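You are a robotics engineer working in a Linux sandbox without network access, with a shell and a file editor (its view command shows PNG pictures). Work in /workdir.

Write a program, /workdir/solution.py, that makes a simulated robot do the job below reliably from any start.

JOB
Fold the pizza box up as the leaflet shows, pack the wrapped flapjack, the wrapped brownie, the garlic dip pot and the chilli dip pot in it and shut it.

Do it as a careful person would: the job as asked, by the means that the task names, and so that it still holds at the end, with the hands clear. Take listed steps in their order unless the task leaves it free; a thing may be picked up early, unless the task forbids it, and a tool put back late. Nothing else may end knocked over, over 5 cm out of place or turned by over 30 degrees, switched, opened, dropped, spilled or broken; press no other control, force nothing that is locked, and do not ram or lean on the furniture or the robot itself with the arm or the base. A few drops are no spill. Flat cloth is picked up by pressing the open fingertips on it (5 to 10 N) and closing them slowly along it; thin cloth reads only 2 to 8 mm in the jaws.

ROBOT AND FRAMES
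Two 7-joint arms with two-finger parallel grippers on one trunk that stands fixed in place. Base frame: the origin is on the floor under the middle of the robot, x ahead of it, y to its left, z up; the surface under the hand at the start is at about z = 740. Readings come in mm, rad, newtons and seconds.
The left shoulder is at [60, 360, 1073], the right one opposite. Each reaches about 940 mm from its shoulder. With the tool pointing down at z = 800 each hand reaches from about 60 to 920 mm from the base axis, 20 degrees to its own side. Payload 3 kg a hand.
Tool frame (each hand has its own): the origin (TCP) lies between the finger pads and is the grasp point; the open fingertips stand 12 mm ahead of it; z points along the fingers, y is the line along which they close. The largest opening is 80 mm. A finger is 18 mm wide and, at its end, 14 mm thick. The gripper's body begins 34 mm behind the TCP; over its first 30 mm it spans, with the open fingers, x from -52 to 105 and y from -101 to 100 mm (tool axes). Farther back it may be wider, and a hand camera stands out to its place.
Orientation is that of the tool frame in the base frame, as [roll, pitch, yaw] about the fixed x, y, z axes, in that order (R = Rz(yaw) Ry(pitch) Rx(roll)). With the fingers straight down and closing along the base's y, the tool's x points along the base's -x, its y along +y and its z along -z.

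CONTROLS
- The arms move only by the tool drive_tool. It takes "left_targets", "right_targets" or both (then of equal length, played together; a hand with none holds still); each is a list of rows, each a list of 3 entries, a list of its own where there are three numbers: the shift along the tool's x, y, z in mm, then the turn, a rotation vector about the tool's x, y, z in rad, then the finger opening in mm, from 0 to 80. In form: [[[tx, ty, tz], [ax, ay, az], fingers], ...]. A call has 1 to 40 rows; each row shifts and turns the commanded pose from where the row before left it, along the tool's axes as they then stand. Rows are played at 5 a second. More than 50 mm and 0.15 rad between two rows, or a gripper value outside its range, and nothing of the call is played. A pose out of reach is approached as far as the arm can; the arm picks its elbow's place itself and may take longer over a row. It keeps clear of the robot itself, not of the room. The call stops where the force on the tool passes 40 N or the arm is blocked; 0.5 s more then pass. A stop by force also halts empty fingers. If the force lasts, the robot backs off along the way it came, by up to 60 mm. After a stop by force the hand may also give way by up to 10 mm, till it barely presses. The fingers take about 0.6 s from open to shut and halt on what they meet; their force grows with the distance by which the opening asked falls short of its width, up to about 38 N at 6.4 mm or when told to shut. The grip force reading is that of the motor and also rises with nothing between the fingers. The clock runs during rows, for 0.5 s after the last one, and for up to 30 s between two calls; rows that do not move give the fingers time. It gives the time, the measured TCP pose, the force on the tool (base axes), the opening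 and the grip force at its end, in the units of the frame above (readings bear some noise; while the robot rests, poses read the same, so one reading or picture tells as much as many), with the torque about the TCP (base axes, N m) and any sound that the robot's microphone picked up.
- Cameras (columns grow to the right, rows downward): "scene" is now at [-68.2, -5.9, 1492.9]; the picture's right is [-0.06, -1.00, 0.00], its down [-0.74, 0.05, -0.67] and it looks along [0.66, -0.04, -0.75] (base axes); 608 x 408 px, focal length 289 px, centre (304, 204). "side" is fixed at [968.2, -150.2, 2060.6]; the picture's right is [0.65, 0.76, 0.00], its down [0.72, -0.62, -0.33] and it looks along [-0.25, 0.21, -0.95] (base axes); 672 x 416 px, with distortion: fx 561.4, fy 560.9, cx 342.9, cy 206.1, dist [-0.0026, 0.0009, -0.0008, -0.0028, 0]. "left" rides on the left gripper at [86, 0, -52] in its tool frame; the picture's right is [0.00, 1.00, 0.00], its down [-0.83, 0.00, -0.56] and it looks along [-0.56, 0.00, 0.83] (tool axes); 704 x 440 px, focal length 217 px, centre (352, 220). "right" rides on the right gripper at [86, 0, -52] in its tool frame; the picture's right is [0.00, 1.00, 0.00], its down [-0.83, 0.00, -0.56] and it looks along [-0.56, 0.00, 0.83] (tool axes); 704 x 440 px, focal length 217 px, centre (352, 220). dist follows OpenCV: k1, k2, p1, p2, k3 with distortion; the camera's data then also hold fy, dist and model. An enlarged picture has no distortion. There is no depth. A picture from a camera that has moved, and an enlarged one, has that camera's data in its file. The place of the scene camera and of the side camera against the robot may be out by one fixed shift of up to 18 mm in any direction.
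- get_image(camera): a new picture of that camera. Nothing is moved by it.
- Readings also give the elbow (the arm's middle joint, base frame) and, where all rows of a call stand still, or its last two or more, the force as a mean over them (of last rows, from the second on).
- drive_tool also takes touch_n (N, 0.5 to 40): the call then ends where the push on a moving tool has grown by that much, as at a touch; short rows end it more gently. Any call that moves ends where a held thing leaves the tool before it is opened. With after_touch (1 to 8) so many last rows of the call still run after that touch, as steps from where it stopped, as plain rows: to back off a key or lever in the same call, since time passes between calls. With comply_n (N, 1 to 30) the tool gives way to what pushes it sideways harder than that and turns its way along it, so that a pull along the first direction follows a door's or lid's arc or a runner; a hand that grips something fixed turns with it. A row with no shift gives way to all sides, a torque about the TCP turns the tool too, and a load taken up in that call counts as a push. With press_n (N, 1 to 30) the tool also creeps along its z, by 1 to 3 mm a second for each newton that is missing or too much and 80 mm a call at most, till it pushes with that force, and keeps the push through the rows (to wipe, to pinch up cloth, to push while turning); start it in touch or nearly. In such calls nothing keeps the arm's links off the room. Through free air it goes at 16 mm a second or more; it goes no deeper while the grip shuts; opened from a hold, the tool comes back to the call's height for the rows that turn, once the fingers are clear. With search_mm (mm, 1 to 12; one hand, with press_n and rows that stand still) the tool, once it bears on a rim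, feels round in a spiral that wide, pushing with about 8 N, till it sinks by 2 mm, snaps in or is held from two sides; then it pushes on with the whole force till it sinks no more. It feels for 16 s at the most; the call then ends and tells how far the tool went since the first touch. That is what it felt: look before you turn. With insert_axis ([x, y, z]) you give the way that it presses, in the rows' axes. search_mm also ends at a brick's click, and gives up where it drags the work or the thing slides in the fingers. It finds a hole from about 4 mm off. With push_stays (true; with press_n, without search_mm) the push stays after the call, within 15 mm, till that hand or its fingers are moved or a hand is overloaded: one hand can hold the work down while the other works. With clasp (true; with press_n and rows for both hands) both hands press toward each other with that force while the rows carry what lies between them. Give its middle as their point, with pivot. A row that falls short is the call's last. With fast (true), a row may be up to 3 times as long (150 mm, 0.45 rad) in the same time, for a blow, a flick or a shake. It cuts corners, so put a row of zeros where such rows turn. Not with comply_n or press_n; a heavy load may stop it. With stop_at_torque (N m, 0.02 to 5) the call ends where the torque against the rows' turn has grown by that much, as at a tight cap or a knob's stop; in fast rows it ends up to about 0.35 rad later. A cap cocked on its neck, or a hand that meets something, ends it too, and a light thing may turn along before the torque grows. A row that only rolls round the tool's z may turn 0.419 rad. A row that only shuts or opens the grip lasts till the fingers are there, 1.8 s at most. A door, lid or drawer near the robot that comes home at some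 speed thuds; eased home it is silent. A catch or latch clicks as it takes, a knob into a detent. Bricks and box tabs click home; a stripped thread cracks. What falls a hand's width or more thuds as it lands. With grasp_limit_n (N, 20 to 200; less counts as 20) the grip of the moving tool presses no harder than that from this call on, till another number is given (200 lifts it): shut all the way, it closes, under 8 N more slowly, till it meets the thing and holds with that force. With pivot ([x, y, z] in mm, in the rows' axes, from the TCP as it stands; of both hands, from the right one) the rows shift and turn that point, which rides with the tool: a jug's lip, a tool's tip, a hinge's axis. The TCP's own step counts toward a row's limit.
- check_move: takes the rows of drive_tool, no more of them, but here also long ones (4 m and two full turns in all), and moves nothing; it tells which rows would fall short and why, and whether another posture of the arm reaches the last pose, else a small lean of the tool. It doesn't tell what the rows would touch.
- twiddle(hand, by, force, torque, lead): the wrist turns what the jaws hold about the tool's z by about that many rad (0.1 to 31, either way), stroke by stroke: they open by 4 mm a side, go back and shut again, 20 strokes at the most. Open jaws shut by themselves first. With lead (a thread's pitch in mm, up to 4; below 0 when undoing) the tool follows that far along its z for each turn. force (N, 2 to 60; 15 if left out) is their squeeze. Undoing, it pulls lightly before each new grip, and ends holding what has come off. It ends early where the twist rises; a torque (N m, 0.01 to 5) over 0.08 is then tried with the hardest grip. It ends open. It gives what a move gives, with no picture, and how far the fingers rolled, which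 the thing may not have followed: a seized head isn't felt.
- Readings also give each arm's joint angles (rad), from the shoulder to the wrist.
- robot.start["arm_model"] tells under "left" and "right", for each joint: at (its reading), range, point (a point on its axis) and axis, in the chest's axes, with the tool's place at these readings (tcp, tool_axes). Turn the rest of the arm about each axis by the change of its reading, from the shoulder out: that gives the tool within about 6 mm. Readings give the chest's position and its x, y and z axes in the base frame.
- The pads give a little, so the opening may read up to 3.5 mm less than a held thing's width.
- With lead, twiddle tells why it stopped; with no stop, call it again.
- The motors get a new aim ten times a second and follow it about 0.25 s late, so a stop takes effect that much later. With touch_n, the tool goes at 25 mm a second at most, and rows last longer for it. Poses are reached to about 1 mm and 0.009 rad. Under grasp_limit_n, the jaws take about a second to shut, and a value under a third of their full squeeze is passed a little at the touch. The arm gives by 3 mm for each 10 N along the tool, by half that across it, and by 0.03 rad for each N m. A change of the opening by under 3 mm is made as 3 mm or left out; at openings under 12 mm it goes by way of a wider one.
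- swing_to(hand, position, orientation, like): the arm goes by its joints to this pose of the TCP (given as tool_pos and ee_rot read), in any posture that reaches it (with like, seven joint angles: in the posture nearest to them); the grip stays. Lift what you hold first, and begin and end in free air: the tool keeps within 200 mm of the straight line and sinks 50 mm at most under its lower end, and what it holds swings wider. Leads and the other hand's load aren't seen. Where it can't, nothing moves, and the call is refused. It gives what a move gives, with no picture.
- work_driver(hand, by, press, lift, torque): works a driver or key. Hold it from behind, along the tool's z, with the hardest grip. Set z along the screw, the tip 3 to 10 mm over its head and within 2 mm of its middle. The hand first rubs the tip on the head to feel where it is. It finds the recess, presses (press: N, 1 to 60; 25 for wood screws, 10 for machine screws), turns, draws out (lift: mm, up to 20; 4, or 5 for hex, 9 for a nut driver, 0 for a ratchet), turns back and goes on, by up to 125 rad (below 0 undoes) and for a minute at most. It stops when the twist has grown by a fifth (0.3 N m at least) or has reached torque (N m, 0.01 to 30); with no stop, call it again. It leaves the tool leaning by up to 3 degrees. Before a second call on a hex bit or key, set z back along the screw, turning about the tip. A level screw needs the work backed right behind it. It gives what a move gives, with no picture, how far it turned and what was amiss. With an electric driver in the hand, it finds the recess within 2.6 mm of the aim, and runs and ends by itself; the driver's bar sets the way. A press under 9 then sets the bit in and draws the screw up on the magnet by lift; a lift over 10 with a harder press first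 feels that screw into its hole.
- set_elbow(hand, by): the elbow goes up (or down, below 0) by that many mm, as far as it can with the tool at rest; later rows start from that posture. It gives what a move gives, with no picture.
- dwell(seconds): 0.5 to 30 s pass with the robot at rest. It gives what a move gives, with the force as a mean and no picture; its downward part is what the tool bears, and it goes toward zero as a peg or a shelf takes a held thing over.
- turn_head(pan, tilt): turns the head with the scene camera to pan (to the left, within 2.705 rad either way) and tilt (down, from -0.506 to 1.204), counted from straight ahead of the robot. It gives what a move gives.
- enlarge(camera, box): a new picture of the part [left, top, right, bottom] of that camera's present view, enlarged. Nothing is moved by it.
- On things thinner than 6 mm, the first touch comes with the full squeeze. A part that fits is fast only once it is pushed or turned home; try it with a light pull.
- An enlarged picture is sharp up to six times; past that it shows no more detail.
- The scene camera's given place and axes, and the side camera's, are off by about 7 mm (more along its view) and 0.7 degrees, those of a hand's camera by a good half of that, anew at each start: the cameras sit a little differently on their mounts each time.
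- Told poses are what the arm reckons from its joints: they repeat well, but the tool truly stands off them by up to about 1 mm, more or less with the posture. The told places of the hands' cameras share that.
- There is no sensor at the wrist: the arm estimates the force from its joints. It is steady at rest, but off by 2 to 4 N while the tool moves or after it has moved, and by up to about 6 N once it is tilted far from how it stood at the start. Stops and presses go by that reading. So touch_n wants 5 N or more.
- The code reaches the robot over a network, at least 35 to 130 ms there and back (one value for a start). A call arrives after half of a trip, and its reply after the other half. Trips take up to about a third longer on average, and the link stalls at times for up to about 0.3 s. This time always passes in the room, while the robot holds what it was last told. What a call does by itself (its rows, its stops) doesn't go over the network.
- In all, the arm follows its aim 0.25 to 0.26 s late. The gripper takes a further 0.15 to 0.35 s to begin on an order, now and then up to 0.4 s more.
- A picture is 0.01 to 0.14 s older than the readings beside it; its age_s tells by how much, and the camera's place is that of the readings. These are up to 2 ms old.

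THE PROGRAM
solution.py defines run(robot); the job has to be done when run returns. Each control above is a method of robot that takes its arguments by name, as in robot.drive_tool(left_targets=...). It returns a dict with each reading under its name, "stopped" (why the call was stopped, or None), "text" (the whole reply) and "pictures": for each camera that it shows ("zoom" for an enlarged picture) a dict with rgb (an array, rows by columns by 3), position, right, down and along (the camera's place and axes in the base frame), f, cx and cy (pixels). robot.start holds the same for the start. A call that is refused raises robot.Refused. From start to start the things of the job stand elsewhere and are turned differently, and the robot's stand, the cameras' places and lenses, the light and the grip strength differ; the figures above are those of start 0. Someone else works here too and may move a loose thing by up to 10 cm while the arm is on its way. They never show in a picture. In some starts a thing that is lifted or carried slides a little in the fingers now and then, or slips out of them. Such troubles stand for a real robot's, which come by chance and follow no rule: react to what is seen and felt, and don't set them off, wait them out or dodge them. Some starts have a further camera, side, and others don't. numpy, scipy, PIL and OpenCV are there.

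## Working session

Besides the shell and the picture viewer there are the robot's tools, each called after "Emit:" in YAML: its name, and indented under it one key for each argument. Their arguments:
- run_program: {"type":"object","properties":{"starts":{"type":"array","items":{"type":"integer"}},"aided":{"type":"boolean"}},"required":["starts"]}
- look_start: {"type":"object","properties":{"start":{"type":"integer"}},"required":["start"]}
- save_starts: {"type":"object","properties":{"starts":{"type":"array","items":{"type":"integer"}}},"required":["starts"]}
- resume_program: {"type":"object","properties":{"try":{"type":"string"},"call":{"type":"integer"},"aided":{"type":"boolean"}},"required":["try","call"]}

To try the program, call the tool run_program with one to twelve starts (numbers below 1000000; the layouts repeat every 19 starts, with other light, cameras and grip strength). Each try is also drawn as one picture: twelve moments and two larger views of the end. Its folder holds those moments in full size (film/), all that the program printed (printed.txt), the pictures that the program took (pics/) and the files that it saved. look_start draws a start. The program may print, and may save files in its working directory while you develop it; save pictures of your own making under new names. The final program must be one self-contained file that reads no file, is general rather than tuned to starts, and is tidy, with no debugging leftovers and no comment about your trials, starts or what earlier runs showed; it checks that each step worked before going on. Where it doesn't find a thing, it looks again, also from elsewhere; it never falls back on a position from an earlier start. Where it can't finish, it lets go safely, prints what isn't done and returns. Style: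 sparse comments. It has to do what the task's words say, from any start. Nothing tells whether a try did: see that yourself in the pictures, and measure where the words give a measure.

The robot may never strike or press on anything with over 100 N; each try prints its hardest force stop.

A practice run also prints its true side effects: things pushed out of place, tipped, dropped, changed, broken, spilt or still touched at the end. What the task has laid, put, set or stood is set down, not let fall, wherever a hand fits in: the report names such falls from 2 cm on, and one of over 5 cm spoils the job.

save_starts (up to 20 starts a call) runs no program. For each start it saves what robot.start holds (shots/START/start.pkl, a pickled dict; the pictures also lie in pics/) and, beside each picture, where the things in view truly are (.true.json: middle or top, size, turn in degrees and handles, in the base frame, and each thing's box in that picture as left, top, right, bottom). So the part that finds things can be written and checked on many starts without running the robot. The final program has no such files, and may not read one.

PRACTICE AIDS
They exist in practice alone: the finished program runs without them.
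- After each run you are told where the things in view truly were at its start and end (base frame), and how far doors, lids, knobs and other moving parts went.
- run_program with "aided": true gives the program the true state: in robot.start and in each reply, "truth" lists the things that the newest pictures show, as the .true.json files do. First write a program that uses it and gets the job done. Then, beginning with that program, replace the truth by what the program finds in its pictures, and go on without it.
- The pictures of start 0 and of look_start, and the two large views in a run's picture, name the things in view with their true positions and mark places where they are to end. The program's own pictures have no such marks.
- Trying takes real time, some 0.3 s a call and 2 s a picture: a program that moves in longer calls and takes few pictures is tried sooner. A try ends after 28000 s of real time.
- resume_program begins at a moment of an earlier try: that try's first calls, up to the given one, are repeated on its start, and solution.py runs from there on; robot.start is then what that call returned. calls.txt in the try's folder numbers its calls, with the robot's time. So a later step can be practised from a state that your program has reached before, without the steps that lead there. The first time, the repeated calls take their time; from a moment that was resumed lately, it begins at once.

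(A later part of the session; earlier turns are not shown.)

```bash
cd /workdir && cat src/c_sight.py src/d_plan.py
```

```text
SHOULDER = {'left': vec(60, 360, 1073), 'right': vec(60, -360, 1073)}
BALL = np.array([rot_z(a) @ (cos(b), 0, sin(b)) for a in range(0, 360, 45) for b in (-65, -22, 22, 65)])
CELL = 4
GRID = np.stack(np.meshgrid(np.arange(100, 1000, CELL), np.arange(-500, 900, CELL), [TABLE], indexing='ij'), -1)[:, :, 0]


def grown(mask, by):
    return cv2.dilate(np.uint8(mask), cv2.getStructuringElement(cv2.MORPH_ELLIPSE, (2 * by + 1,) * 2)) > 0


def robot_solids(arms, camera):
    """Rough shapes of the hands and arms, to tell what they hide from a camera."""
    solids = []
    for hand in HANDS:
        tool, half = Frame(*arms.pose(hand)), arms.opening(hand) / 2
        parts = [block((-12, 12), (s * (half - 2), s * (half + 28)), (-36, 14)) for s in (1, -1)]
        parts += [block((-30, 30), (-105, 105), (-107, -33)), block((-55, 50), (-50, 50), (-270, -38))]
        if hand != camera:
            parts.append(block((30, 115), (-22, 22), (-95, -38)))
        joints = tool.point((0, 0, -240)), vec(*arms.reading[hand + '_elbow']), SHOULDER[hand]
        links = [np.vstack([joint + 85 * BALL for joint in joints[i:i + 2]]) for i in (0, 1)]
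        solids += [tool.point(part) for part in parts] + links * (hand != camera)
    return solids


class View:
    """A picture, balanced so that the table is grey, and the place of its camera."""

    def __init__(self, camera, picture, mount, error, white, hiding):
        self.camera, self.mount, self.size = camera, mount, picture['rgb'].shape[:2]
        self.told = Frame(picture['position'], np.column_stack([picture[k] for k in ('right', 'down', 'along')]))
        self.f, self.middle = picture['f'], vec(picture['cx'], picture['cy']) - .5
        self.correct(error)
        self.clear = np.float32(~self.mask(hiding))
        rgb = cv2.GaussianBlur(np.float32(picture['rgb']) + 1, (0, 0), .7)
        self.white = self.table_colour(rgb) if white is None else white
        self.rgb = rgb / np.float32(self.white)
        red, green, blue = cv2.split(self.rgb)
        self.warmth = red - blue
        self.hue = np.dstack([np.log(red / green), np.log(green / blue)])
        self.card = np.float32((np.abs(self.hue - (.18, .3)) < (.12, .17)).all(2) & (green > .2))

    def table_colour(self, rgb):
        spots = self.pixels(GRID[60:180, 75:275].reshape(-1, 3))
        colours = self.read(rgb, spots)[self.read(self.clear, spots) > .9]
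        hues = np.diff(np.log(colours))
        counts, a, b = np.histogram2d(*hues.T, 31, [(-.16, .16), (-.24, .24)])
        i, j = np.unravel_index(cv2.GaussianBlur(counts, (0, 0), 1.5).argmax(), counts.shape)
        return np.median(colours[np.abs(hues - (a[i], b[j])).max(1) < .06], 0)

    def correct(self, error):
        """The error is a shift and a turn in the axes of the camera's mount."""
        self.eye = Frame(self.told.origin + self.mount @ error[:3],
                         turned(self.mount @ np.radians(error[3:])) @ self.told.axes)

    def pixels(self, points):
        p = self.eye.local(points)
        return self.middle + self.f * p[..., :2] / np.maximum(p[..., 2:], 1)

    def read(self, image, pixels):
        """The image's values at these pixels; zero outside it."""
        spots = np.float32(pixels.reshape(-1, pixels.shape[-2], 2).clip(-9, 9999))
        values = cv2.remap(np.float32(image), spots, None, cv2.INTER_LINEAR)
        return values.reshape(pixels.shape[:-1] + image.shape[2:])

    def from_above(self, image, points=GRID):
        return self.read(image, self.pixels(points))

    def mask(self, solids, near=8):
        image = np.zeros(self.size, np.uint8)
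        for p in map(self.eye.local, solids):
            a, b = p[p[:, 2] > near, None], p[p[:, 2] <= near]
            if len(a):
                cuts = a + (b - a) * (a[..., 2:] - near) / (a[..., 2:] - b[:, 2:])
                p = np.vstack([a[:, 0], cuts.reshape(-1, 3)])
                hull = cv2.convexHull(np.int32((self.middle + self.f * p[:, :2] / p[:, 2:]) * 8))
                cv2.fillConvexPoly(image, hull, 1, shift=3)
        return image > 0

    def evidence(self):
        return (2 * self.card - 1) * self.clear


def edge_points(box, eye, shift=(0, 0)):
    """The border points of all panels, on the face that the eye sees, shifted outward and along."""
    points = []
    for name, frame in box.panels.items():
        flat, out = BORDERS[name][:, :2], BORDERS[name][:, 2:]
        flat = flat + shift[0] * out + shift[1] * out[:, ::-1] * (1, -1)
        points.append(frame.point(np.c_[flat, np.full(len(flat), CARD * (frame.local(eye)[2] > 0))]))
    return np.vstack(points)


class Edges:
    """Where a view shows the outline of the box, within `reach` mm of where it is expected."""

    def __init__(self, view, box, reach):
        points, outward, onward = [edge_points(box, view.eye.origin, s) for s in ((0, 0), (1, 0), (0, 1))]
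        spots, scale = view.pixels(points), view.eye.local(points)[:, 2].clip(1) / view.f
        normal = (view.pixels(onward) - spots)[:, ::-1] * (1, -1)
        normal /= norm(normal, axis=1, keepdims=True) + 1e-9
        breadth = ((view.pixels(outward) - spots) * normal).sum(1)
        normal *= np.sign(breadth)[:, None]
        body = view.mask(box.solids())
        line = spots[:, None] + normal[:, None] * np.c_[[-4, 0, 4, 6]]
        self.use = ((view.read(view.clear, line).min(1) > .9) & (view.read(body, line[:, 2:]).max(1) < .1)
                    & (np.abs(breadth) * scale > .15) & (scale * view.f > 30))
        self.view, self.normal, self.scale = view, normal[self.use], scale[self.use]
        self.found, self.seen = spots[self.use], np.zeros(self.use.sum(), bool)
        if self.use.any():
            self.search(np.clip(reach / self.scale, 2, 40))

    def search(self, reach):
        steps = np.arange(-int(reach.max()) - 4, int(reach.max()) + 5)
        line = self.found[:, None] + self.normal[:, None] * steps[:, None]
        warmth, card, clear = [self.view.read(image, line) for image in
                               (self.view.warmth, self.view.card, self.view.clear)]
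        fall = warmth[:, :-2] - warmth[:, 2:]
        off = np.abs(steps[3:-3]) / reach[:, None]
        merit = (fall[:, 2:-2] * (1 - .4 * off) * (off <= 1) * (card[:, :-6] > .5) * (card[:, 6:] < .5)
                 * (clear[:, 6:] > .9))
        rows, best = np.arange(len(line)), merit.argmax(1)
        weights = fall[rows[:, None], best[:, None] + np.arange(1, 4)].clip(1e-6)
        self.found = self.found + self.normal * (steps[best + 3] + weights @ (-1, 0, 1) / weights.sum(1))[:, None]
        self.seen = merit[rows, best] > .04

    def misses(self, box):
        spots = self.view.pixels(edge_points(box, self.view.eye.origin)[self.use])
        return (((spots - self.found) * self.normal).sum(1) * self.scale)[self.seen]


def agreement(views, box):
    """The share of the expected outline that the views show in its place."""
    edges = [Edges(view, box, 5) for view in views]
    return sum((np.abs(e.misses(box)) < np.maximum(2.8, e.scale[e.seen])).sum() for e in edges) / max(
        30, sum(len(e.seen) for e in edges))


def fit(views, box, creases=(), errors=None, leeway=(40, 40, 15), reaches=(16, 10, 6, 4, 3)):
    """Fits the place of the box, the given creases and, if given, the cameras' errors to the views.

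    Returns the box and how uncertain its place is.
    """
    cameras = list(errors or ())
    start = np.hstack([box.place, [box.fold.get(name, 0) for name in creases], *[errors[c] for c in cameras]])
    leeway = np.hstack([leeway, [8] * len(creases),
                        *[np.repeat((15, 1) if camera == 'scene' else (4, .5), 3) for camera in cameras]])

    def build(values):
        for i, camera in enumerate(cameras):
            errors[camera] = values[3 + len(creases):][6 * i:6 * i + 6]
        for view in views if cameras else ():
            view.correct(errors[view.camera])
        return Box(values[:3], {**box.fold, **dict(zip(creases, values[3:]))})

    def misses(values):
        guess = build(values)
        return np.hstack([e.misses(guess) for e in edges])

    values = start
    for reach in reaches:
        guess = build(values)
        edges = [Edges(view, guess, reach) for view in views]
        miss = misses(values)
        slope = np.column_stack([misses(values + nudge) - miss for nudge in np.eye(len(values)) * .02]) / .02
        step = np.zeros(len(values))
        for softness in (reach, reach / 2, reach / 4, reach / 4):
            weight = .25 / (1 + ((miss + slope @ step) / softness) ** 2)
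            stiffness = slope.T * weight @ slope + np.diag(leeway ** -2.)
            step = -np.linalg.solve(stiffness, slope.T * weight @ miss + (values - start) / leeway ** 2)
        values = values + step
    return build(values), np.sqrt(np.diag(np.linalg.inv(stiffness))[:3] @ (1, 1, 2.3 ** 2))


def scan(views, box, crease, angles):
    """The box with the angle at this crease that explains the views best; a tie keeps the expected one."""
    evidence = [view.evidence() for view in views]

    def merit(angle):
        solids = box.bent({crease: angle}).solids()
        shown = sum(e[view.mask(solids)].sum() for view, e in zip(views, evidence))
        return shown - 2 * abs(angle - box.fold.get(crease, 0))
    return box.bent({crease: max(angles, key=merit)})


def search(view, box, yaws):
    """The place on the table where the outline of the box matches a wide view best."""
    half = 100
    shown = cv2.copyMakeBorder(view.from_above(view.evidence()), *[half] * 4, cv2.BORDER_CONSTANT)
    around = GRID[:2 * half + 1, :2 * half + 1] - GRID[half, half] + box.origin
    best = -np.inf
    for yaw in yaws:
        body = view.from_above(view.mask(box.at((*box.origin[:2], yaw)).solids()), around) > .5
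        match = cv2.matchTemplate(shown, np.float32(1.6 * body - .6 * grown(body, 4)), cv2.TM_CCORR)
        if match.max() > best:
            best, place = match.max(), (*GRID.reshape(-1, 3)[match.argmax(), :2], yaw)
    return box.at(place)


class Food(NamedTuple):
    size: tuple
    height: float
    label: tuple
    colour: tuple
    spot: tuple

    @property
    def round(self):
        return self.size[0] == self.size[1]

    def depth(self, size, x, y):
        return size[0] / 2 - np.hypot(x, y) if self.round else np.minimum(size[0] / 2 - abs(x), size[1] / 2 - abs(y))


# top face, height, white label, colour against the table, place in the box
FOOD = {
    'wrapped flapjack': Food((100, 42), 22, (45, 19), (1.38, 1.1, .7), (-39, 30, 90)),
    'wrapped brownie': Food((75, 46), 26, (45, 19), (.62, .47, .41), (39, -31, 90)),
    'garlic dip pot': Food((53, 53), 30, (53, 53), (1.55, 1.55, 1.55), (-36, -51, 63)),
    'chilli dip pot': Food((53, 53), 30, (41, 41), (1.2, .5, .43), (33, 47, 54)),
}
BOARD = 10


def match_food(view, food, guess, span, cell, turns):
    """The frame under the food within `span` of the guess, and how well the view matches it, up to 1."""
    half, steps = (np.add(food.size, 16) / 2 / cell).astype(int), int(span / cell)
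    x, y = np.meshgrid(*[np.arange(-n, n + 1) * cell for n in half], indexing='ij')
    label, top = food.depth(food.label, x, y), food.depth(food.size, x, y)
    pattern = np.float32(np.clip(label / max(cell, 1.5) + .5, 0, 1) - .2 * ((abs(x) < 17) & (abs(y) < 4)))
    band, window = np.float32((top > 1) & (top < 5)), np.float32(label > -6)
    x, y = np.meshgrid(*[np.arange(-n, n + 1) * cell for n in half + steps], indexing='ij')
    points, best = np.dstack([x, y, np.full(x.shape, food.height)]), (guess, 0)
    for turn in (0,) if food.round else turns:
        frame = guess.sub(0, 0, turn)
        rgb = view.from_above(view.rgb, frame.point(points)) + 1e-3
        off = np.log(cv2.GaussianBlur(rgb, (0, 0), 1.2 / cell) / food.colour)
        tint = np.diff(off) / (.12 + .45 * abs(np.diff(np.log(food.colour))))
        alike = np.float32(np.exp(-(tint ** 4).sum(2) - (off[..., 0] / (.4 if food.label == food.size else .6)) ** 4))
        shape = cv2.matchTemplate(rgb[..., 2], pattern, cv2.TM_CCOEFF_NORMED, mask=window)
        body = cv2.matchTemplate(alike, band / band.sum(), cv2.TM_CCORR)
        score = np.nan_to_num(shape, posinf=0, neginf=0).clip(0, 1) * (body / .6).clip(0, 1)
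        if score.max() > best[1]:
            shift = (np.unravel_index(score.argmax(), score.shape) - vec(steps)) * cell
            best = frame.sub(*shift), score.max()
    return best


def patch(*rectangles):
    """Points round rectangles that are given as (least x, most x, least y, most y)."""
    return np.vstack([border(((a, c), (b, c), (b, d), (a, d)), 12)[:, :2] for a, b, c, d in rectangles])


class Needs(NamedTuple):
    """What some work needs around the box, in the box frame."""
    bare: np.ndarray  # nothing may stand here
    low: np.ndarray  # nothing taller than the food may stand here
    borne: np.ndarray  # this has to lie on the table
    reach: list  # hand, fingertip, rotation
    yaws: tuple = (-180, 0, 180)  # least, best, most


def at_wing(back):
    """The farthest pose of the right hand at a wing, with the back wall at this angle."""
    return 'right', rot_x(back) @ (85, 174, -8) + (0, 96.5, 0), rot_x(back) @ down(270, 15, 0)


LID_FLAT = (-119, 119, 135, 349)
FOR_SIDES = Needs(
    patch((-131, 131, -145, 140), (-93, 93, -183, 0), LID_FLAT, (-178, 178, -190, -55)),
    patch((-245, 245, -210, -10)),
    patch((-178, 178, -190, 135)),
    [('right', (-25, -72, 3), down(180, 18)), ('right', (-143, -112, 0), down(190)),
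     ('right', (-65, -115, 16), down(190, 20, 180))],
    (60, 85, 135))
FOR_WALLS = Needs(
    patch((-138, 138, -150, 150), (-93, 93, -183, 0), LID_FLAT, (-45, 5, -215, 0)),
    patch((-230, 230, -190, 190), (-120, 80, -300, 0)),
    patch((-95, 95, -215, 135)),
    [('right', (0, -55, 3), down(270, 12)), ('right', (130, -130, 16), down(270, 10)),
     ('right', (67, -69, 16), down(270, 10)), ('right', (-49, -80, 45), down(180)),
     ('left', (-135, 125, 65), down(90, 10)), ('left', (-67, 69, 65), down(90, 10))],
    (-15, 15, 45))
FOR_LID = Needs(
    patch((-110, 110, -115, 135), LID_FLAT, (-55, 30, 135, 425)),
    patch((-200, 110, -290, 0)),
    patch((-95, 95, -100, 140)),
    [at_wing(46), ('right', (33, 47, 9), down(234)), ('left', (0, 270, 190), rot_x(-42) @ down(180))],
    (-10, 5, 45))


def placed(points, places):
    """The points of the box frame as they lie for each of the places."""
    x, y, yaw = places.T[..., None]
    return x + cos(yaw) * points[:, 0] - sin(yaw) * points[:, 1], y + sin(yaw) * points[:, 0] + cos(yaw) * points[:, 1]


def spare_reach(hand, tip, rotation, places):
    """How much of the arm's length is to spare at this pose, for each place of the box."""
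    wrist = tip - 219 * rotation[:, 2]
    x, y = placed(np.array([wrist, tip]), places)
    arm = np.c_[x[:, 0], y[:, 0], np.full(len(x), TABLE + wrist[2])] - SHOULDER[hand]
    axis = np.c_[np.diff(x), np.diff(y), np.full(len(x), tip[2] - wrist[2])] / 219
    stretch = np.hypot((arm * axis).sum(1), norm(np.cross(arm, axis), axis=1) - 88)
    return np.minimum(712 - stretch, stretch - 260)


class Table:
    """A map of what stands on the table besides the box."""

    def __init__(self):
        self.taken = np.zeros(GRID.shape[:2], bool)
        self.by_food = np.zeros(GRID.shape[:2], bool)

    def update(self, view, box, food):
        known = view.from_above(view.clear * ~grown(view.mask(box.solids()), 3)) > .99
        light = np.log(view.rgb[..., 1])
        steep = np.hypot(cv2.Sobel(light, -1, 1, 0), cv2.Sobel(light, -1, 0, 1)) / 8
        odd = (np.abs(cv2.GaussianBlur(view.hue, (0, 0), 1)).max(2) > .11) | (light < -1) | (steep > .07)
        self.taken[known] = view.from_above(odd)[known] > .5
        for item in food:
            self.by_food |= norm(GRID[..., :2] - item.origin[:2], axis=2) < 105
        near = (GRID[..., 0] < 450) & (abs(GRID[..., 1]) < 230)
        self.edge = GRID[(self.taken & near).sum(1) > .7 * near.sum(1).max(), 0, 0].max(initial=200)
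        count, parts, sizes, _ = cv2.connectedComponentsWithStats(np.uint8(self.taken & (GRID[..., 0] > self.edge + 30)))
        things = (parts > 0) & (sizes[parts, cv2.CC_STAT_AREA] > 25)
        self.room = [CELL * (cv2.distanceTransform(np.uint8(~m), cv2.DIST_L2, 5)
                             - cv2.distanceTransform(np.uint8(m), cv2.DIST_L2, 5))
                     for m in (things, things & ~self.by_food)]

    def margin(self, needs, places):
        """The least room to spare, for each place of the box."""
        margins = [spare_reach(*pose, places) for pose in needs.reach]
        for points, room in zip((needs.bare, needs.low), self.room):
            cells = [((v - v0) / CELL).round().astype(int).clip(0, n - 1)
                     for v, v0, n in zip(placed(points, places), GRID[0, 0], room.shape)]
            margins.append(room[tuple(cells)].min(1))
        least, _, most = needs.yaws
        return np.min([*margins, placed(needs.bare, places)[0].min(1) - 180,
                       placed(needs.borne, places)[0].min(1) - self.edge,
                       20 + 4 * np.minimum(places[:, 2] - least, most - places[:, 2])], 0)

    def better_place(self, needs, box):
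        """Where the box should go for this work; None if it may stay."""
        least, best, most = needs.yaws
        places = np.mgrid[400:700:10, 0:380:10, least:most + 1:5].reshape(3, -1).T
        margin, here = self.margin(needs, places), self.margin(needs, box.place[None])[0]
        if here > min(10, margin.max() - 6):
            return None
        effort = norm(places[:, :2] - box.place[:2], axis=1) / 40 + abs(places[:, 2] - best) / 5
        return places[np.argmax(np.minimum(margin, 35) - effort)]

    def route(self, box, goal, reach=()):
        """Places that lead the box to the goal past the other things."""
        outline = np.vstack([box.local(frame.point(np.c_[BORDERS[name][::3, :2], BORDERS[name][::3, 0] * 0]))
                             for name, frame in box.panels.items()])[:, :2]
        share = np.linspace(0, 1, 13)[:, None]
        bows = np.mgrid[-120:121:20, -120:121:20, :1].reshape(3, -1).T
        routes = box.place + share * (*(goal - box.place)[:2], wrap(goal[2] - box.yaw)) + \
            4 * share * (1 - share) * bows[:, None]
        margin = self.margin(Needs(outline, outline[:1], FOR_LID.borne, reach, (-999, 0, 999)), routes.reshape(-1, 3))
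        cost = (np.clip(25 - margin, 0, None) ** 2).reshape(len(bows), -1).sum(1) + norm(bows, axis=1)
        return routes[cost.argmin()]

    def press_points(self, route):
        """Two fingertip poses with which the hands can slide the flat blank along the route."""
        spots = [(x, y, 8) for x in (-70, -35, 0, 35, 70) for y in range(-165, 300, 30)]
        spots = vec(*spots, *[(x, y, 8) for x in (-110, 110) for y in range(-75, 76, 30)])
        x, y = placed(spots, route)
        left, right = [np.minimum([spare_reach(hand, spot, down(0), route).min() for spot in spots],
                                  x.min(0) - self.edge - 30) for hand in HANDS]
        dx, dy = x[:, :, None] - x[:, None], y[:, :, None] - y[:, None]
        heading = np.degrees(np.arctan2(dy, dx))
        merit = np.min(np.broadcast_arrays(left[:, None], right, np.hypot(dx, dy)[0] - 205,
                                           3 * (heading.min(0) - 40), 3 * (155 - heading.max(0))), 0)
        i, j = np.unravel_index(merit.argmax(), merit.shape)
        heading = heading[0, i, j] - route[0, 2]
        return {'left': (spots[i], down(heading)), 'right': (spots[j], down(heading + 180))}
```

```bash
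cd /workdir && cat src/e_bench.py; cat over.py; cat build S R ed.py
```

```text
class Bench:
    """Keeps track of the box and the food, and brings the box to where the hands can work on it."""

    def __init__(self, robot):
        self.robot, self.arms, self.table = robot, Arms(robot), Table()
        self.errors = {camera: np.zeros(6) for camera in ('scene', *HANDS)}
        self.whites, self.food = {}, {}
        self.box = Box((550, 150, 0), {})

    def view(self, camera, part=None):
        reply = self.robot.get_image(camera=camera) if part is None else self.robot.enlarge(camera=camera, box=part)
        view = View(camera, reply['pictures'][camera if part is None else 'zoom'],
                    self.arms.pose(camera)[1] if camera in HANDS else np.eye(3),
                    self.errors[camera], self.whites.get(camera), robot_solids(self.arms, camera))
        self.whites[camera] = view.white
        return view

    def clear_height(self):
        return max(75, max(solid[:, 2].max() for solid in self.box.solids()) - TABLE + 35)

    def overhead(self, x, y, turn=90):
        """Poses high over this point from which both hand cameras see the table."""
        return {'left': ROOM((x, y + 140, 250), down(180 - turn)), 'right': ROOM((x, y - 140, 250), down(180 + turn))}

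    def parked(self, hand):
        y = self.box.origin[1]
        return ROOM((430, y + 380, 250), down(150)) if hand == 'left' else ROOM((430, y - 400, 230), down(270))

    def calibrate(self):
        """Finds the flat blank and, from it, how the cameras sit on their mounts."""
        self.robot.turn_head(pan=.15, tilt=.85)
        for shift in (0, 50, -50):
            views = []
            for x, turn in ((480, 0), (600, 175), (540, 90)):
                self.arms.travel(self.overhead(x, 140 + shift, turn), 200)
                views += [self.view(hand) for hand in HANDS]
            self.scene = self.view('scene')
            self.errors = {camera: np.zeros(6) for camera in self.errors}
            box, _ = fit([self.scene], search(self.scene, self.box, range(-180, 180, 4)))
            self.box, _ = fit(views + [self.scene], box, errors=self.errors, reaches=(45, 30, 20, 12, 6, 4, 3))
            if min(agreement([view], self.box) for view in views) > .7:
                return
        raise Lost('the flat box')

    def measure(self, views, box, creases):
        box, _ = fit(views, box)
        for crease in creases:
            box = scan(views, box, crease, range(-60 if 'ear' in crease[0] else 0, 131, 4))
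        box, doubt = fit(views, box, list(box.fold), reaches=(10, 6, 4, 3))
        return box, agreement(views, box) > .72 and doubt < 2

    def survey(self, *creases):
        """Finds the box from above and measures these creases."""
        for shift in (0, 0, 60, -60):
            x, y = np.clip(self.box.origin[:2], (500, 40), (570, 260))
            self.arms.travel(self.overhead(x, y + shift), self.clear_height())
            for hand in HANDS:
                self.arms.untwist(hand)
            views, self.scene = [self.view(hand) for hand in HANDS], self.view('scene')
            box, sure = self.measure(views, self.box, creases)
            if not sure:
                box = search(self.scene, self.box, self.box.yaw + np.arange(-60, 61, 4))
                box, sure = self.measure(views, fit(views + [self.scene], box)[0], creases)
            self.box = box
            if sure:
                return self.table.update(self.scene, box, self.food.values())
        raise Lost('the box')

    def glance(self, hands):
        """Checks and refines the place of the box from where the hands are."""
        views = [self.view(hand) for hand in hands]
        box, _ = fit(views, self.box, leeway=(4, 4, 1.5), reaches=(10, 6, 4, 3))
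        if agreement(views, box) < .65:
            raise Trouble('the box is not where it was')
        self.box = box

    def approach(self, goals, height=0):
        """Brings hands over their goals, which follow the box, looks once more and lowers them."""
        height = max(height, self.clear_height())
        idle = {hand: self.parked(hand) for hand in HANDS if hand not in goals}
        self.arms.travel({**idle, **{hand: goal(self.box) for hand, goal in goals.items()}}, height, land=False)
        self.glance(goals)
        self.arms.travel({hand: goal(self.box) for hand, goal in goals.items()}, height)

    def pinch(self, hand, goal, least=1.5, most=16):
        self.arms.go({hand: [(*goal[:2], 0)] + STILL * 2})
        if not least < self.arms.opening(hand) < most:
            raise Trouble('the card is not in the jaws')

    def settle(self, needs):
        """Moves the box, if it has to, to a place that suits the work."""
        for _ in range(4):
            goal = self.table.better_place(needs, self.box)
            if goal is None:
                return
            if self.box.fold.get(('side', 1), 0) > 70:
                self.carry(goal)
            else:
                self.slide(goal)
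            self.survey()

    def slide(self, goal):
        """Slides the flat blank under a fingertip of each hand."""
        turn = wrap(goal[2] - self.box.yaw)
        route = self.table.route(self.box, goal)[:int(12 * min(1, 85 / max(abs(turn), 1))) + 1]
        poses = self.table.press_points(route)
        self.approach({hand: lambda box, pose=pose: box(*pose, 0) for hand, pose in poses.items()})
        self.arms.press(HANDS, 10)
        held = {hand: (self.box.local(p), self.box.axes.T @ rotation) for hand, (p, rotation) in self.arms.aim.items()}
        places = np.column_stack([np.interp(np.arange(0, len(route) - .9, 1 / 3), range(len(route)), v) for v in route.T])
        self.arms.go({hand: [Frame.flat(*place)(*held[hand], at=(0, 0, 0)) for place in places] for hand in HANDS})
        self.box = self.box.at(route[-1])

    def carry(self, goal):
        """Slides the box by a wall."""
        tip, rotation = ((0, -93.1, 16), down(180)) if self.box.fold.get('front', 0) > 80 else ((92.5, 0, 16), down(90))
        self.approach({'left': lambda box: box(tip, rotation, 36)})
        self.pinch('left', self.box(tip, rotation))
        route = self.table.route(self.box, goal, [('left', tip, rotation)])
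        self.arms.go({'left': [Frame.flat(*place)(tip, rotation) for place in route[1:]]}, step=25)
        self.box = self.box.at(goal)
        self.arms.go({'left': [(None, None, 36)] + STILL})

    def find_food(self, name):
        """Looks for it with the head, then from above with the right hand."""
        corners = self.scene.pixels(block((250, 850), (-420, 380), (TABLE, TABLE)))
        part = np.clip([*corners.min(0), *corners.max(0)], 0, self.scene.size[::-1] * 2).tolist()
        for y in (None, -120, 100, -300):
            if y is not None:
                self.arms.travel({'left': self.parked('left'), 'right': ROOM((480, y, 270), down(180))}, 240)
            view = self.view('scene', part) if y is None else self.view('right')
            item, score = match_food(view, FOOD[name], Frame.flat(550, -20, 0, TABLE + BOARD), 400, 2.5,
                                     range(-90, 90, 15))
            if score > .75:
                self.food[name] = item
                return item
        raise Lost('the ' + name)

    def see_food(self, name, guess):
        """Its place near the guess as the right hand's camera shows it, or None."""
        view, food = self.view('right'), FOOD[name]
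        item, _ = match_food(view, food, guess, 30, 1.5, range(-30, 31, 5))
        sight, found = item.point((0, 0, food.height)) - view.eye.origin, []
        for floor in (CARD,) if self.in_box(item) else (BOARD, 0):
            under = item.origin + sight * (TABLE + floor - item.origin[2]) / sight[2]
            found.append(match_food(view, food, Frame(under, item.axes), 3, .5, range(-4, 5)))
        item, score = max(found, key=lambda match: match[1])
        return item if score > .75 else None

    def in_box(self, item):
        return np.abs(self.box.local(item.origin)[:2]).max() < 85


# ---------------- development overlay ----------------
import sys, pickle, base64, zlib, traceback, time
np.set_printoptions(precision=1, suppress=True, linewidth=250)
_LOG = open('log.txt', 'w')
_print = print
def log(*a):
    _LOG.write(' '.join(str(x) for x in a) + '\n'); _LOG.flush()
def print(*a):
    log('PRINT', *a); _print(*[str(x)[:110] for x in a])
SH = {'left side': 'Ls', 'right side': 'Rs', 'left front ear': 'Lfe', 'right front ear': 'Rfe', 'left back ear': 'Lbe', 'right back ear': 'Rbe', 'front wall': 'Fw', 'wall top': 'Top', 'inner wall': 'In', 'back wall': 'Bw', 'lid': 'Lid', 'left lid wing': 'Lw', 'right lid wing': 'Rw', 'lid flap': 'Fl'}
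KEY = {('side', -1): 'Ls', ('side', 1): 'Rs', ('front ear', -1): 'Lfe', ('front ear', 1): 'Rfe', ('back ear', -1): 'Lbe', ('back ear', 1): 'Rbe', 'front': 'Fw', 'top': 'Top', 'inner': 'In', 'back': 'Bw', 'lid': 'Lid', ('wing', -1): 'Lw', ('wing', 1): 'Rw', 'flap': 'Fl'}
class Spy:
    def __init__(s, robot):
        s.r, s.start, s.Refused, s.n, s.job, s.true, s.last, s.t = robot, robot.start, robot.Refused, 0, None, {}, {}, 0
        s.note(robot.start); s.changes()
    def note(s, r):
        s.t = r.get('t', s.t)
        for t in r.get('truth') or []:
            k = SH.get(t['name'][10:])
            if k: s.true[k] = t['now']
            elif t['name'] == 'pizza box': s.true['box'] = vec(*t['centre'], t['yaw'], t['tilt'])
            elif t['name'] in FOOD or t['name'] == 'green board': s.true[t['name']] = vec(*t['centre'], t['yaw'], t.get('tilt', 0))
    def changes(s):
        o = []
        for k, v in s.true.items():
            if np.abs(v - s.last.get(k, 0)).max() > 1.5:
                s.last[k] = v; o.append(f"{k.replace('wrapped ', '').replace(' dip pot', '')}={v if np.isscalar(v) else v.astype(int)}")
        return ' '.join(o)
    def where(s):
        f, o = sys._getframe(2), []
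        while f:
            if f.f_globals is globals() and f.f_code.co_name not in ('go', 'run', 'carry_out', 'w', '<listcomp>', '<dictcomp>', '_run'): o.append(f'{f.f_code.co_name}:{f.f_lineno}')
            f = f.f_back
        return '<'.join(o[:2])
    def __getattr__(s, name):
        def call(**kw):
            s.n += 1
            try: r = getattr(s.r, name)(**kw)
            except s.Refused as e:
                log(f'[{s.n}] REFUSED', name, s.where(), e); raise
            s.note(r)
            if name in ('drive_tool', 'dwell', 'swing_to'):
                B, o = s.job.box, []
                for h in HANDS:
                    F = vec(*r.get(h + '_mean force', r[h + '_ft_force'])) @ B.axes
                    if h + '_targets' in kw or kw.get('hand') == h:
                        R = Rotation.from_euler('xyz', r[h + '_ee_rot']).as_matrix()
                        o.append(f"{h[0]}{B.local(r[h + '_tool_pos'] + R @ TIP).round().astype(int)}F{F.round().astype(int)}o{r[h + '_opening']:.0f}")
                    elif norm(F) > 7: o.append(f'({h[0]}F{F.round().astype(int)})')
                if name == 'swing_to': o.append(str(np.round(r[kw['hand'] + '_joint angles'], 1)))
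                extra = [l for l in r['text'].split('\n') if l and not l.startswith(('t:', 'left_', 'right_', 'chest', 'head', 'left joints', 'right joints', 'stops so far'))]
                log(f"[{s.n} {s.t:.0f}] {s.where()}", *o, ('STOP ' + r['stopped'][:100]) if r['stopped'] else '', extra or '', s.changes())
            return r
        return call
def _err(j):
    t = j.robot.true.get('box')
    return '' if t is None else f'err {np.r_[(j.box.origin - t[:3])[:2], wrap(j.box.yaw - t[3])]}'
def _wrap(cls, name, after):
    f = getattr(cls, name)
    def w(j, *a, **k):
        try: r = f(j, *a, **k)
        except Exception as e:
            log(f'  ## {name} raised {type(e).__name__} {e}'); raise
        after(j, r, *a); return r
    setattr(cls, name, w)
AG = []
_agreement = agreement
def agreement(views, box):
    AG.append(round(float(_agreement(views, box)), 2)); return AG[-1]
def _ag():
    o = list(AG); AG.clear(); return o
_wrap(Bench, 'calibrate', lambda j, r: log('  == calibrate', j.box.place, _err(j), _ag(), j.errors))
_wrap(Bench, 'survey', lambda j, r, *c: log(f'  == survey @{j.robot.n}', j.box.place, _err(j), _ag(), *[f"{KEY[k]} {j.angle(k):.0f}/{j.robot.true.get(KEY[k])}" for k in c], j.robot.changes()))
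_wrap(Bench, 'glance', lambda j, r, *c: log(f'  == glance @{j.robot.n}', j.box.place, _err(j), _ag(), j.robot.changes()))
def _food(j, r, name, *a):
    t = j.robot.true.get(name)
    log(f'  == food @{j.robot.n}', name, None if r is None else np.r_[r.origin, r.yaw], '' if t is None or r is None else f'err {np.r_[(r.origin - t[:3])[:2], wrap(r.yaw - t[3], 180)]}', SC)
    SC.clear()
SC = []
_match = match_food
def match_food(*a):
    r = _match(*a); SC.append(round(float(r[1]), 2)); return r
_wrap(Bench, 'find_food', _food); _wrap(Bench, 'see_food', _food)
_wrap(Table, 'better_place', lambda t, r, needs, box: r is not None and log('  == move to', r, 'margin', t.margin(needs, box.place[None]), '->', t.margin(needs, r[None]), 'edge', t.edge))
VIEWS = {}
def _view(j, v, camera, *a):
    r = {k: x for k, x in j.arms.reading.items() if k.startswith(HANDS)}
    VIEWS[j.robot.n] = dict(camera=camera, reading=r, place=j.box.place, fold=j.box.fold, true=dict(j.robot.true), errors=dict(j.errors), white=v.white, where=j.robot.where(), food={k: f.place for k, f in j.food.items()})
    open('views.pkl', 'wb').write(pickle.dumps(VIEWS))
_wrap(Bench, 'view', _view)
_carry = Job.carry_out
def _dump(j):
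    d = {k: v for k, v in j.__dict__.items() if k not in ('robot', 'arms', 'scene', 'box', 'table', 'food')}
    return dict(d=d, box=(j.box.place, j.box.fold), food={k: (v.origin, v.axes) for k, v in j.food.items()}, table=dict(j.table.__dict__))
def carry_out(j, name, *a):
    if name in SKIP: return True
    log(f'#### {name} @{j.robot.n} t={j.robot.t}')
    STATES[name] = (j.robot.n, _dump(j)); open('states.pkl', 'wb').write(zlib.compress(pickle.dumps(STATES)))
    if name == UNTIL: raise SystemExit
    return _carry(j, name, *a)
Job.carry_out = carry_out
STATES, SKIP = {}, []
_init = Job.__init__
def __init__(j, robot):
    _init(j, robot); robot.job = j
    if RESUME:
        name, n, st = pickle.loads(zlib.decompress(base64.b64decode(RESUME)))
        robot.n = n; j.__dict__.update(st['d']); j.box = Box(*st['box']); j.table.__dict__.update(st['table'])
        j.food = {k: Frame(*v) for k, v in st['food'].items()}
        names = [s[0] for s in j.steps()]; SKIP.extend(names[:names.index(name)])
        j.start = lambda: setattr(j, 'scene', j.view('scene'))
Job.__init__ = __init__
_run = run
def run(robot):
    t0 = time.process_time(); spy = Spy(robot)
    try: _run(spy)
    except SystemExit: pass
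    except Exception: log(traceback.format_exc()); _print('EXC', traceback.format_exc()[-300:])
    log('END', spy.t, 'cpu', round(time.process_time() - t0), {k: v for k, v in spy.true.items()})
#!/usr/bin/env python3
"""./build            final
   ./build dev [until=STEP] [from=RUN:STEP]"""
import sys,glob,pickle,zlib,base64
s=''.join(open(f).read() for f in sorted(glob.glob('/workdir/src/[a-f]_*.py')))
if 'dev' in sys.argv:
    o=dict(a.split('=',1) for a in sys.argv[1:] if '=' in a); R=None
    if 'from' in o:
        run,step=o['from'].split(':'); d=sorted(glob.glob(f'/workdir/runs/{run}*'))[0]
        S=pickle.loads(zlib.decompress(open(d+'/states.pkl','rb').read())); k=[k for k in S if k.startswith(step)][0]
        R=base64.b64encode(zlib.compress(pickle.dumps((k,*S[k])))).decode(); print('resume',d[14:],'call',S[k][0],k)
    s+=open('/workdir/over.py').read()+f"UNTIL={o.get('until')!r}\nRESUME={R!r}\n"
    if 'extra' in o: s+=open(o['extra']).read()
compile(s,'solution.py','exec'); open('/workdir/solution.py','w').write(s)
#!/bin/bash
# ./S RUN [grep-pattern]  : summary lines of a run's log
for d in $(ls -d runs/$1 2>/dev/null || ls -d runs/$1*); do echo "--- $d"; grep -E "${2:-^####|==|##|STOP|PRINT|REFUSED|END|Trace|heard|reach}" $d/log.txt | sed -E 's/ +/ /g; s/\[ /[/g; s/ \]/]/g' | cut -c1-${W:-170}; done
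#!/bin/bash
# ./R RUN from-pattern to-pattern : the full log between two patterns
sed -n "/$2/,/${3:-END}/p" $(ls -d runs/$1 2>/dev/null || ls -d runs/$1*)/log.txt | sed -E 's/ +/ /g; s/\[ /[/g; s/ \]/]/g' | cut -c1-${W:-200}
def sub(p,*pairs):
    p='/workdir/src/'+[f for f in __import__('os').listdir('/workdir/src') if f[0]==p][0] if len(p)==1 else p
    s=open(p).read()
    for a,b in pairs:
        assert a in s,a
        s=s.replace(a,b)
    open(p,'w').write(s)
def between(p,a,b,new):
    p='/workdir/src/'+[f for f in __import__('os').listdir('/workdir/src') if f[0]==p][0] if len(p)==1 else p
    s=open(p).read(); i=s.index(a); j=s.index(b,i) if b else len(s); open(p,'w').write(s[:i]+new+s[j:])
```

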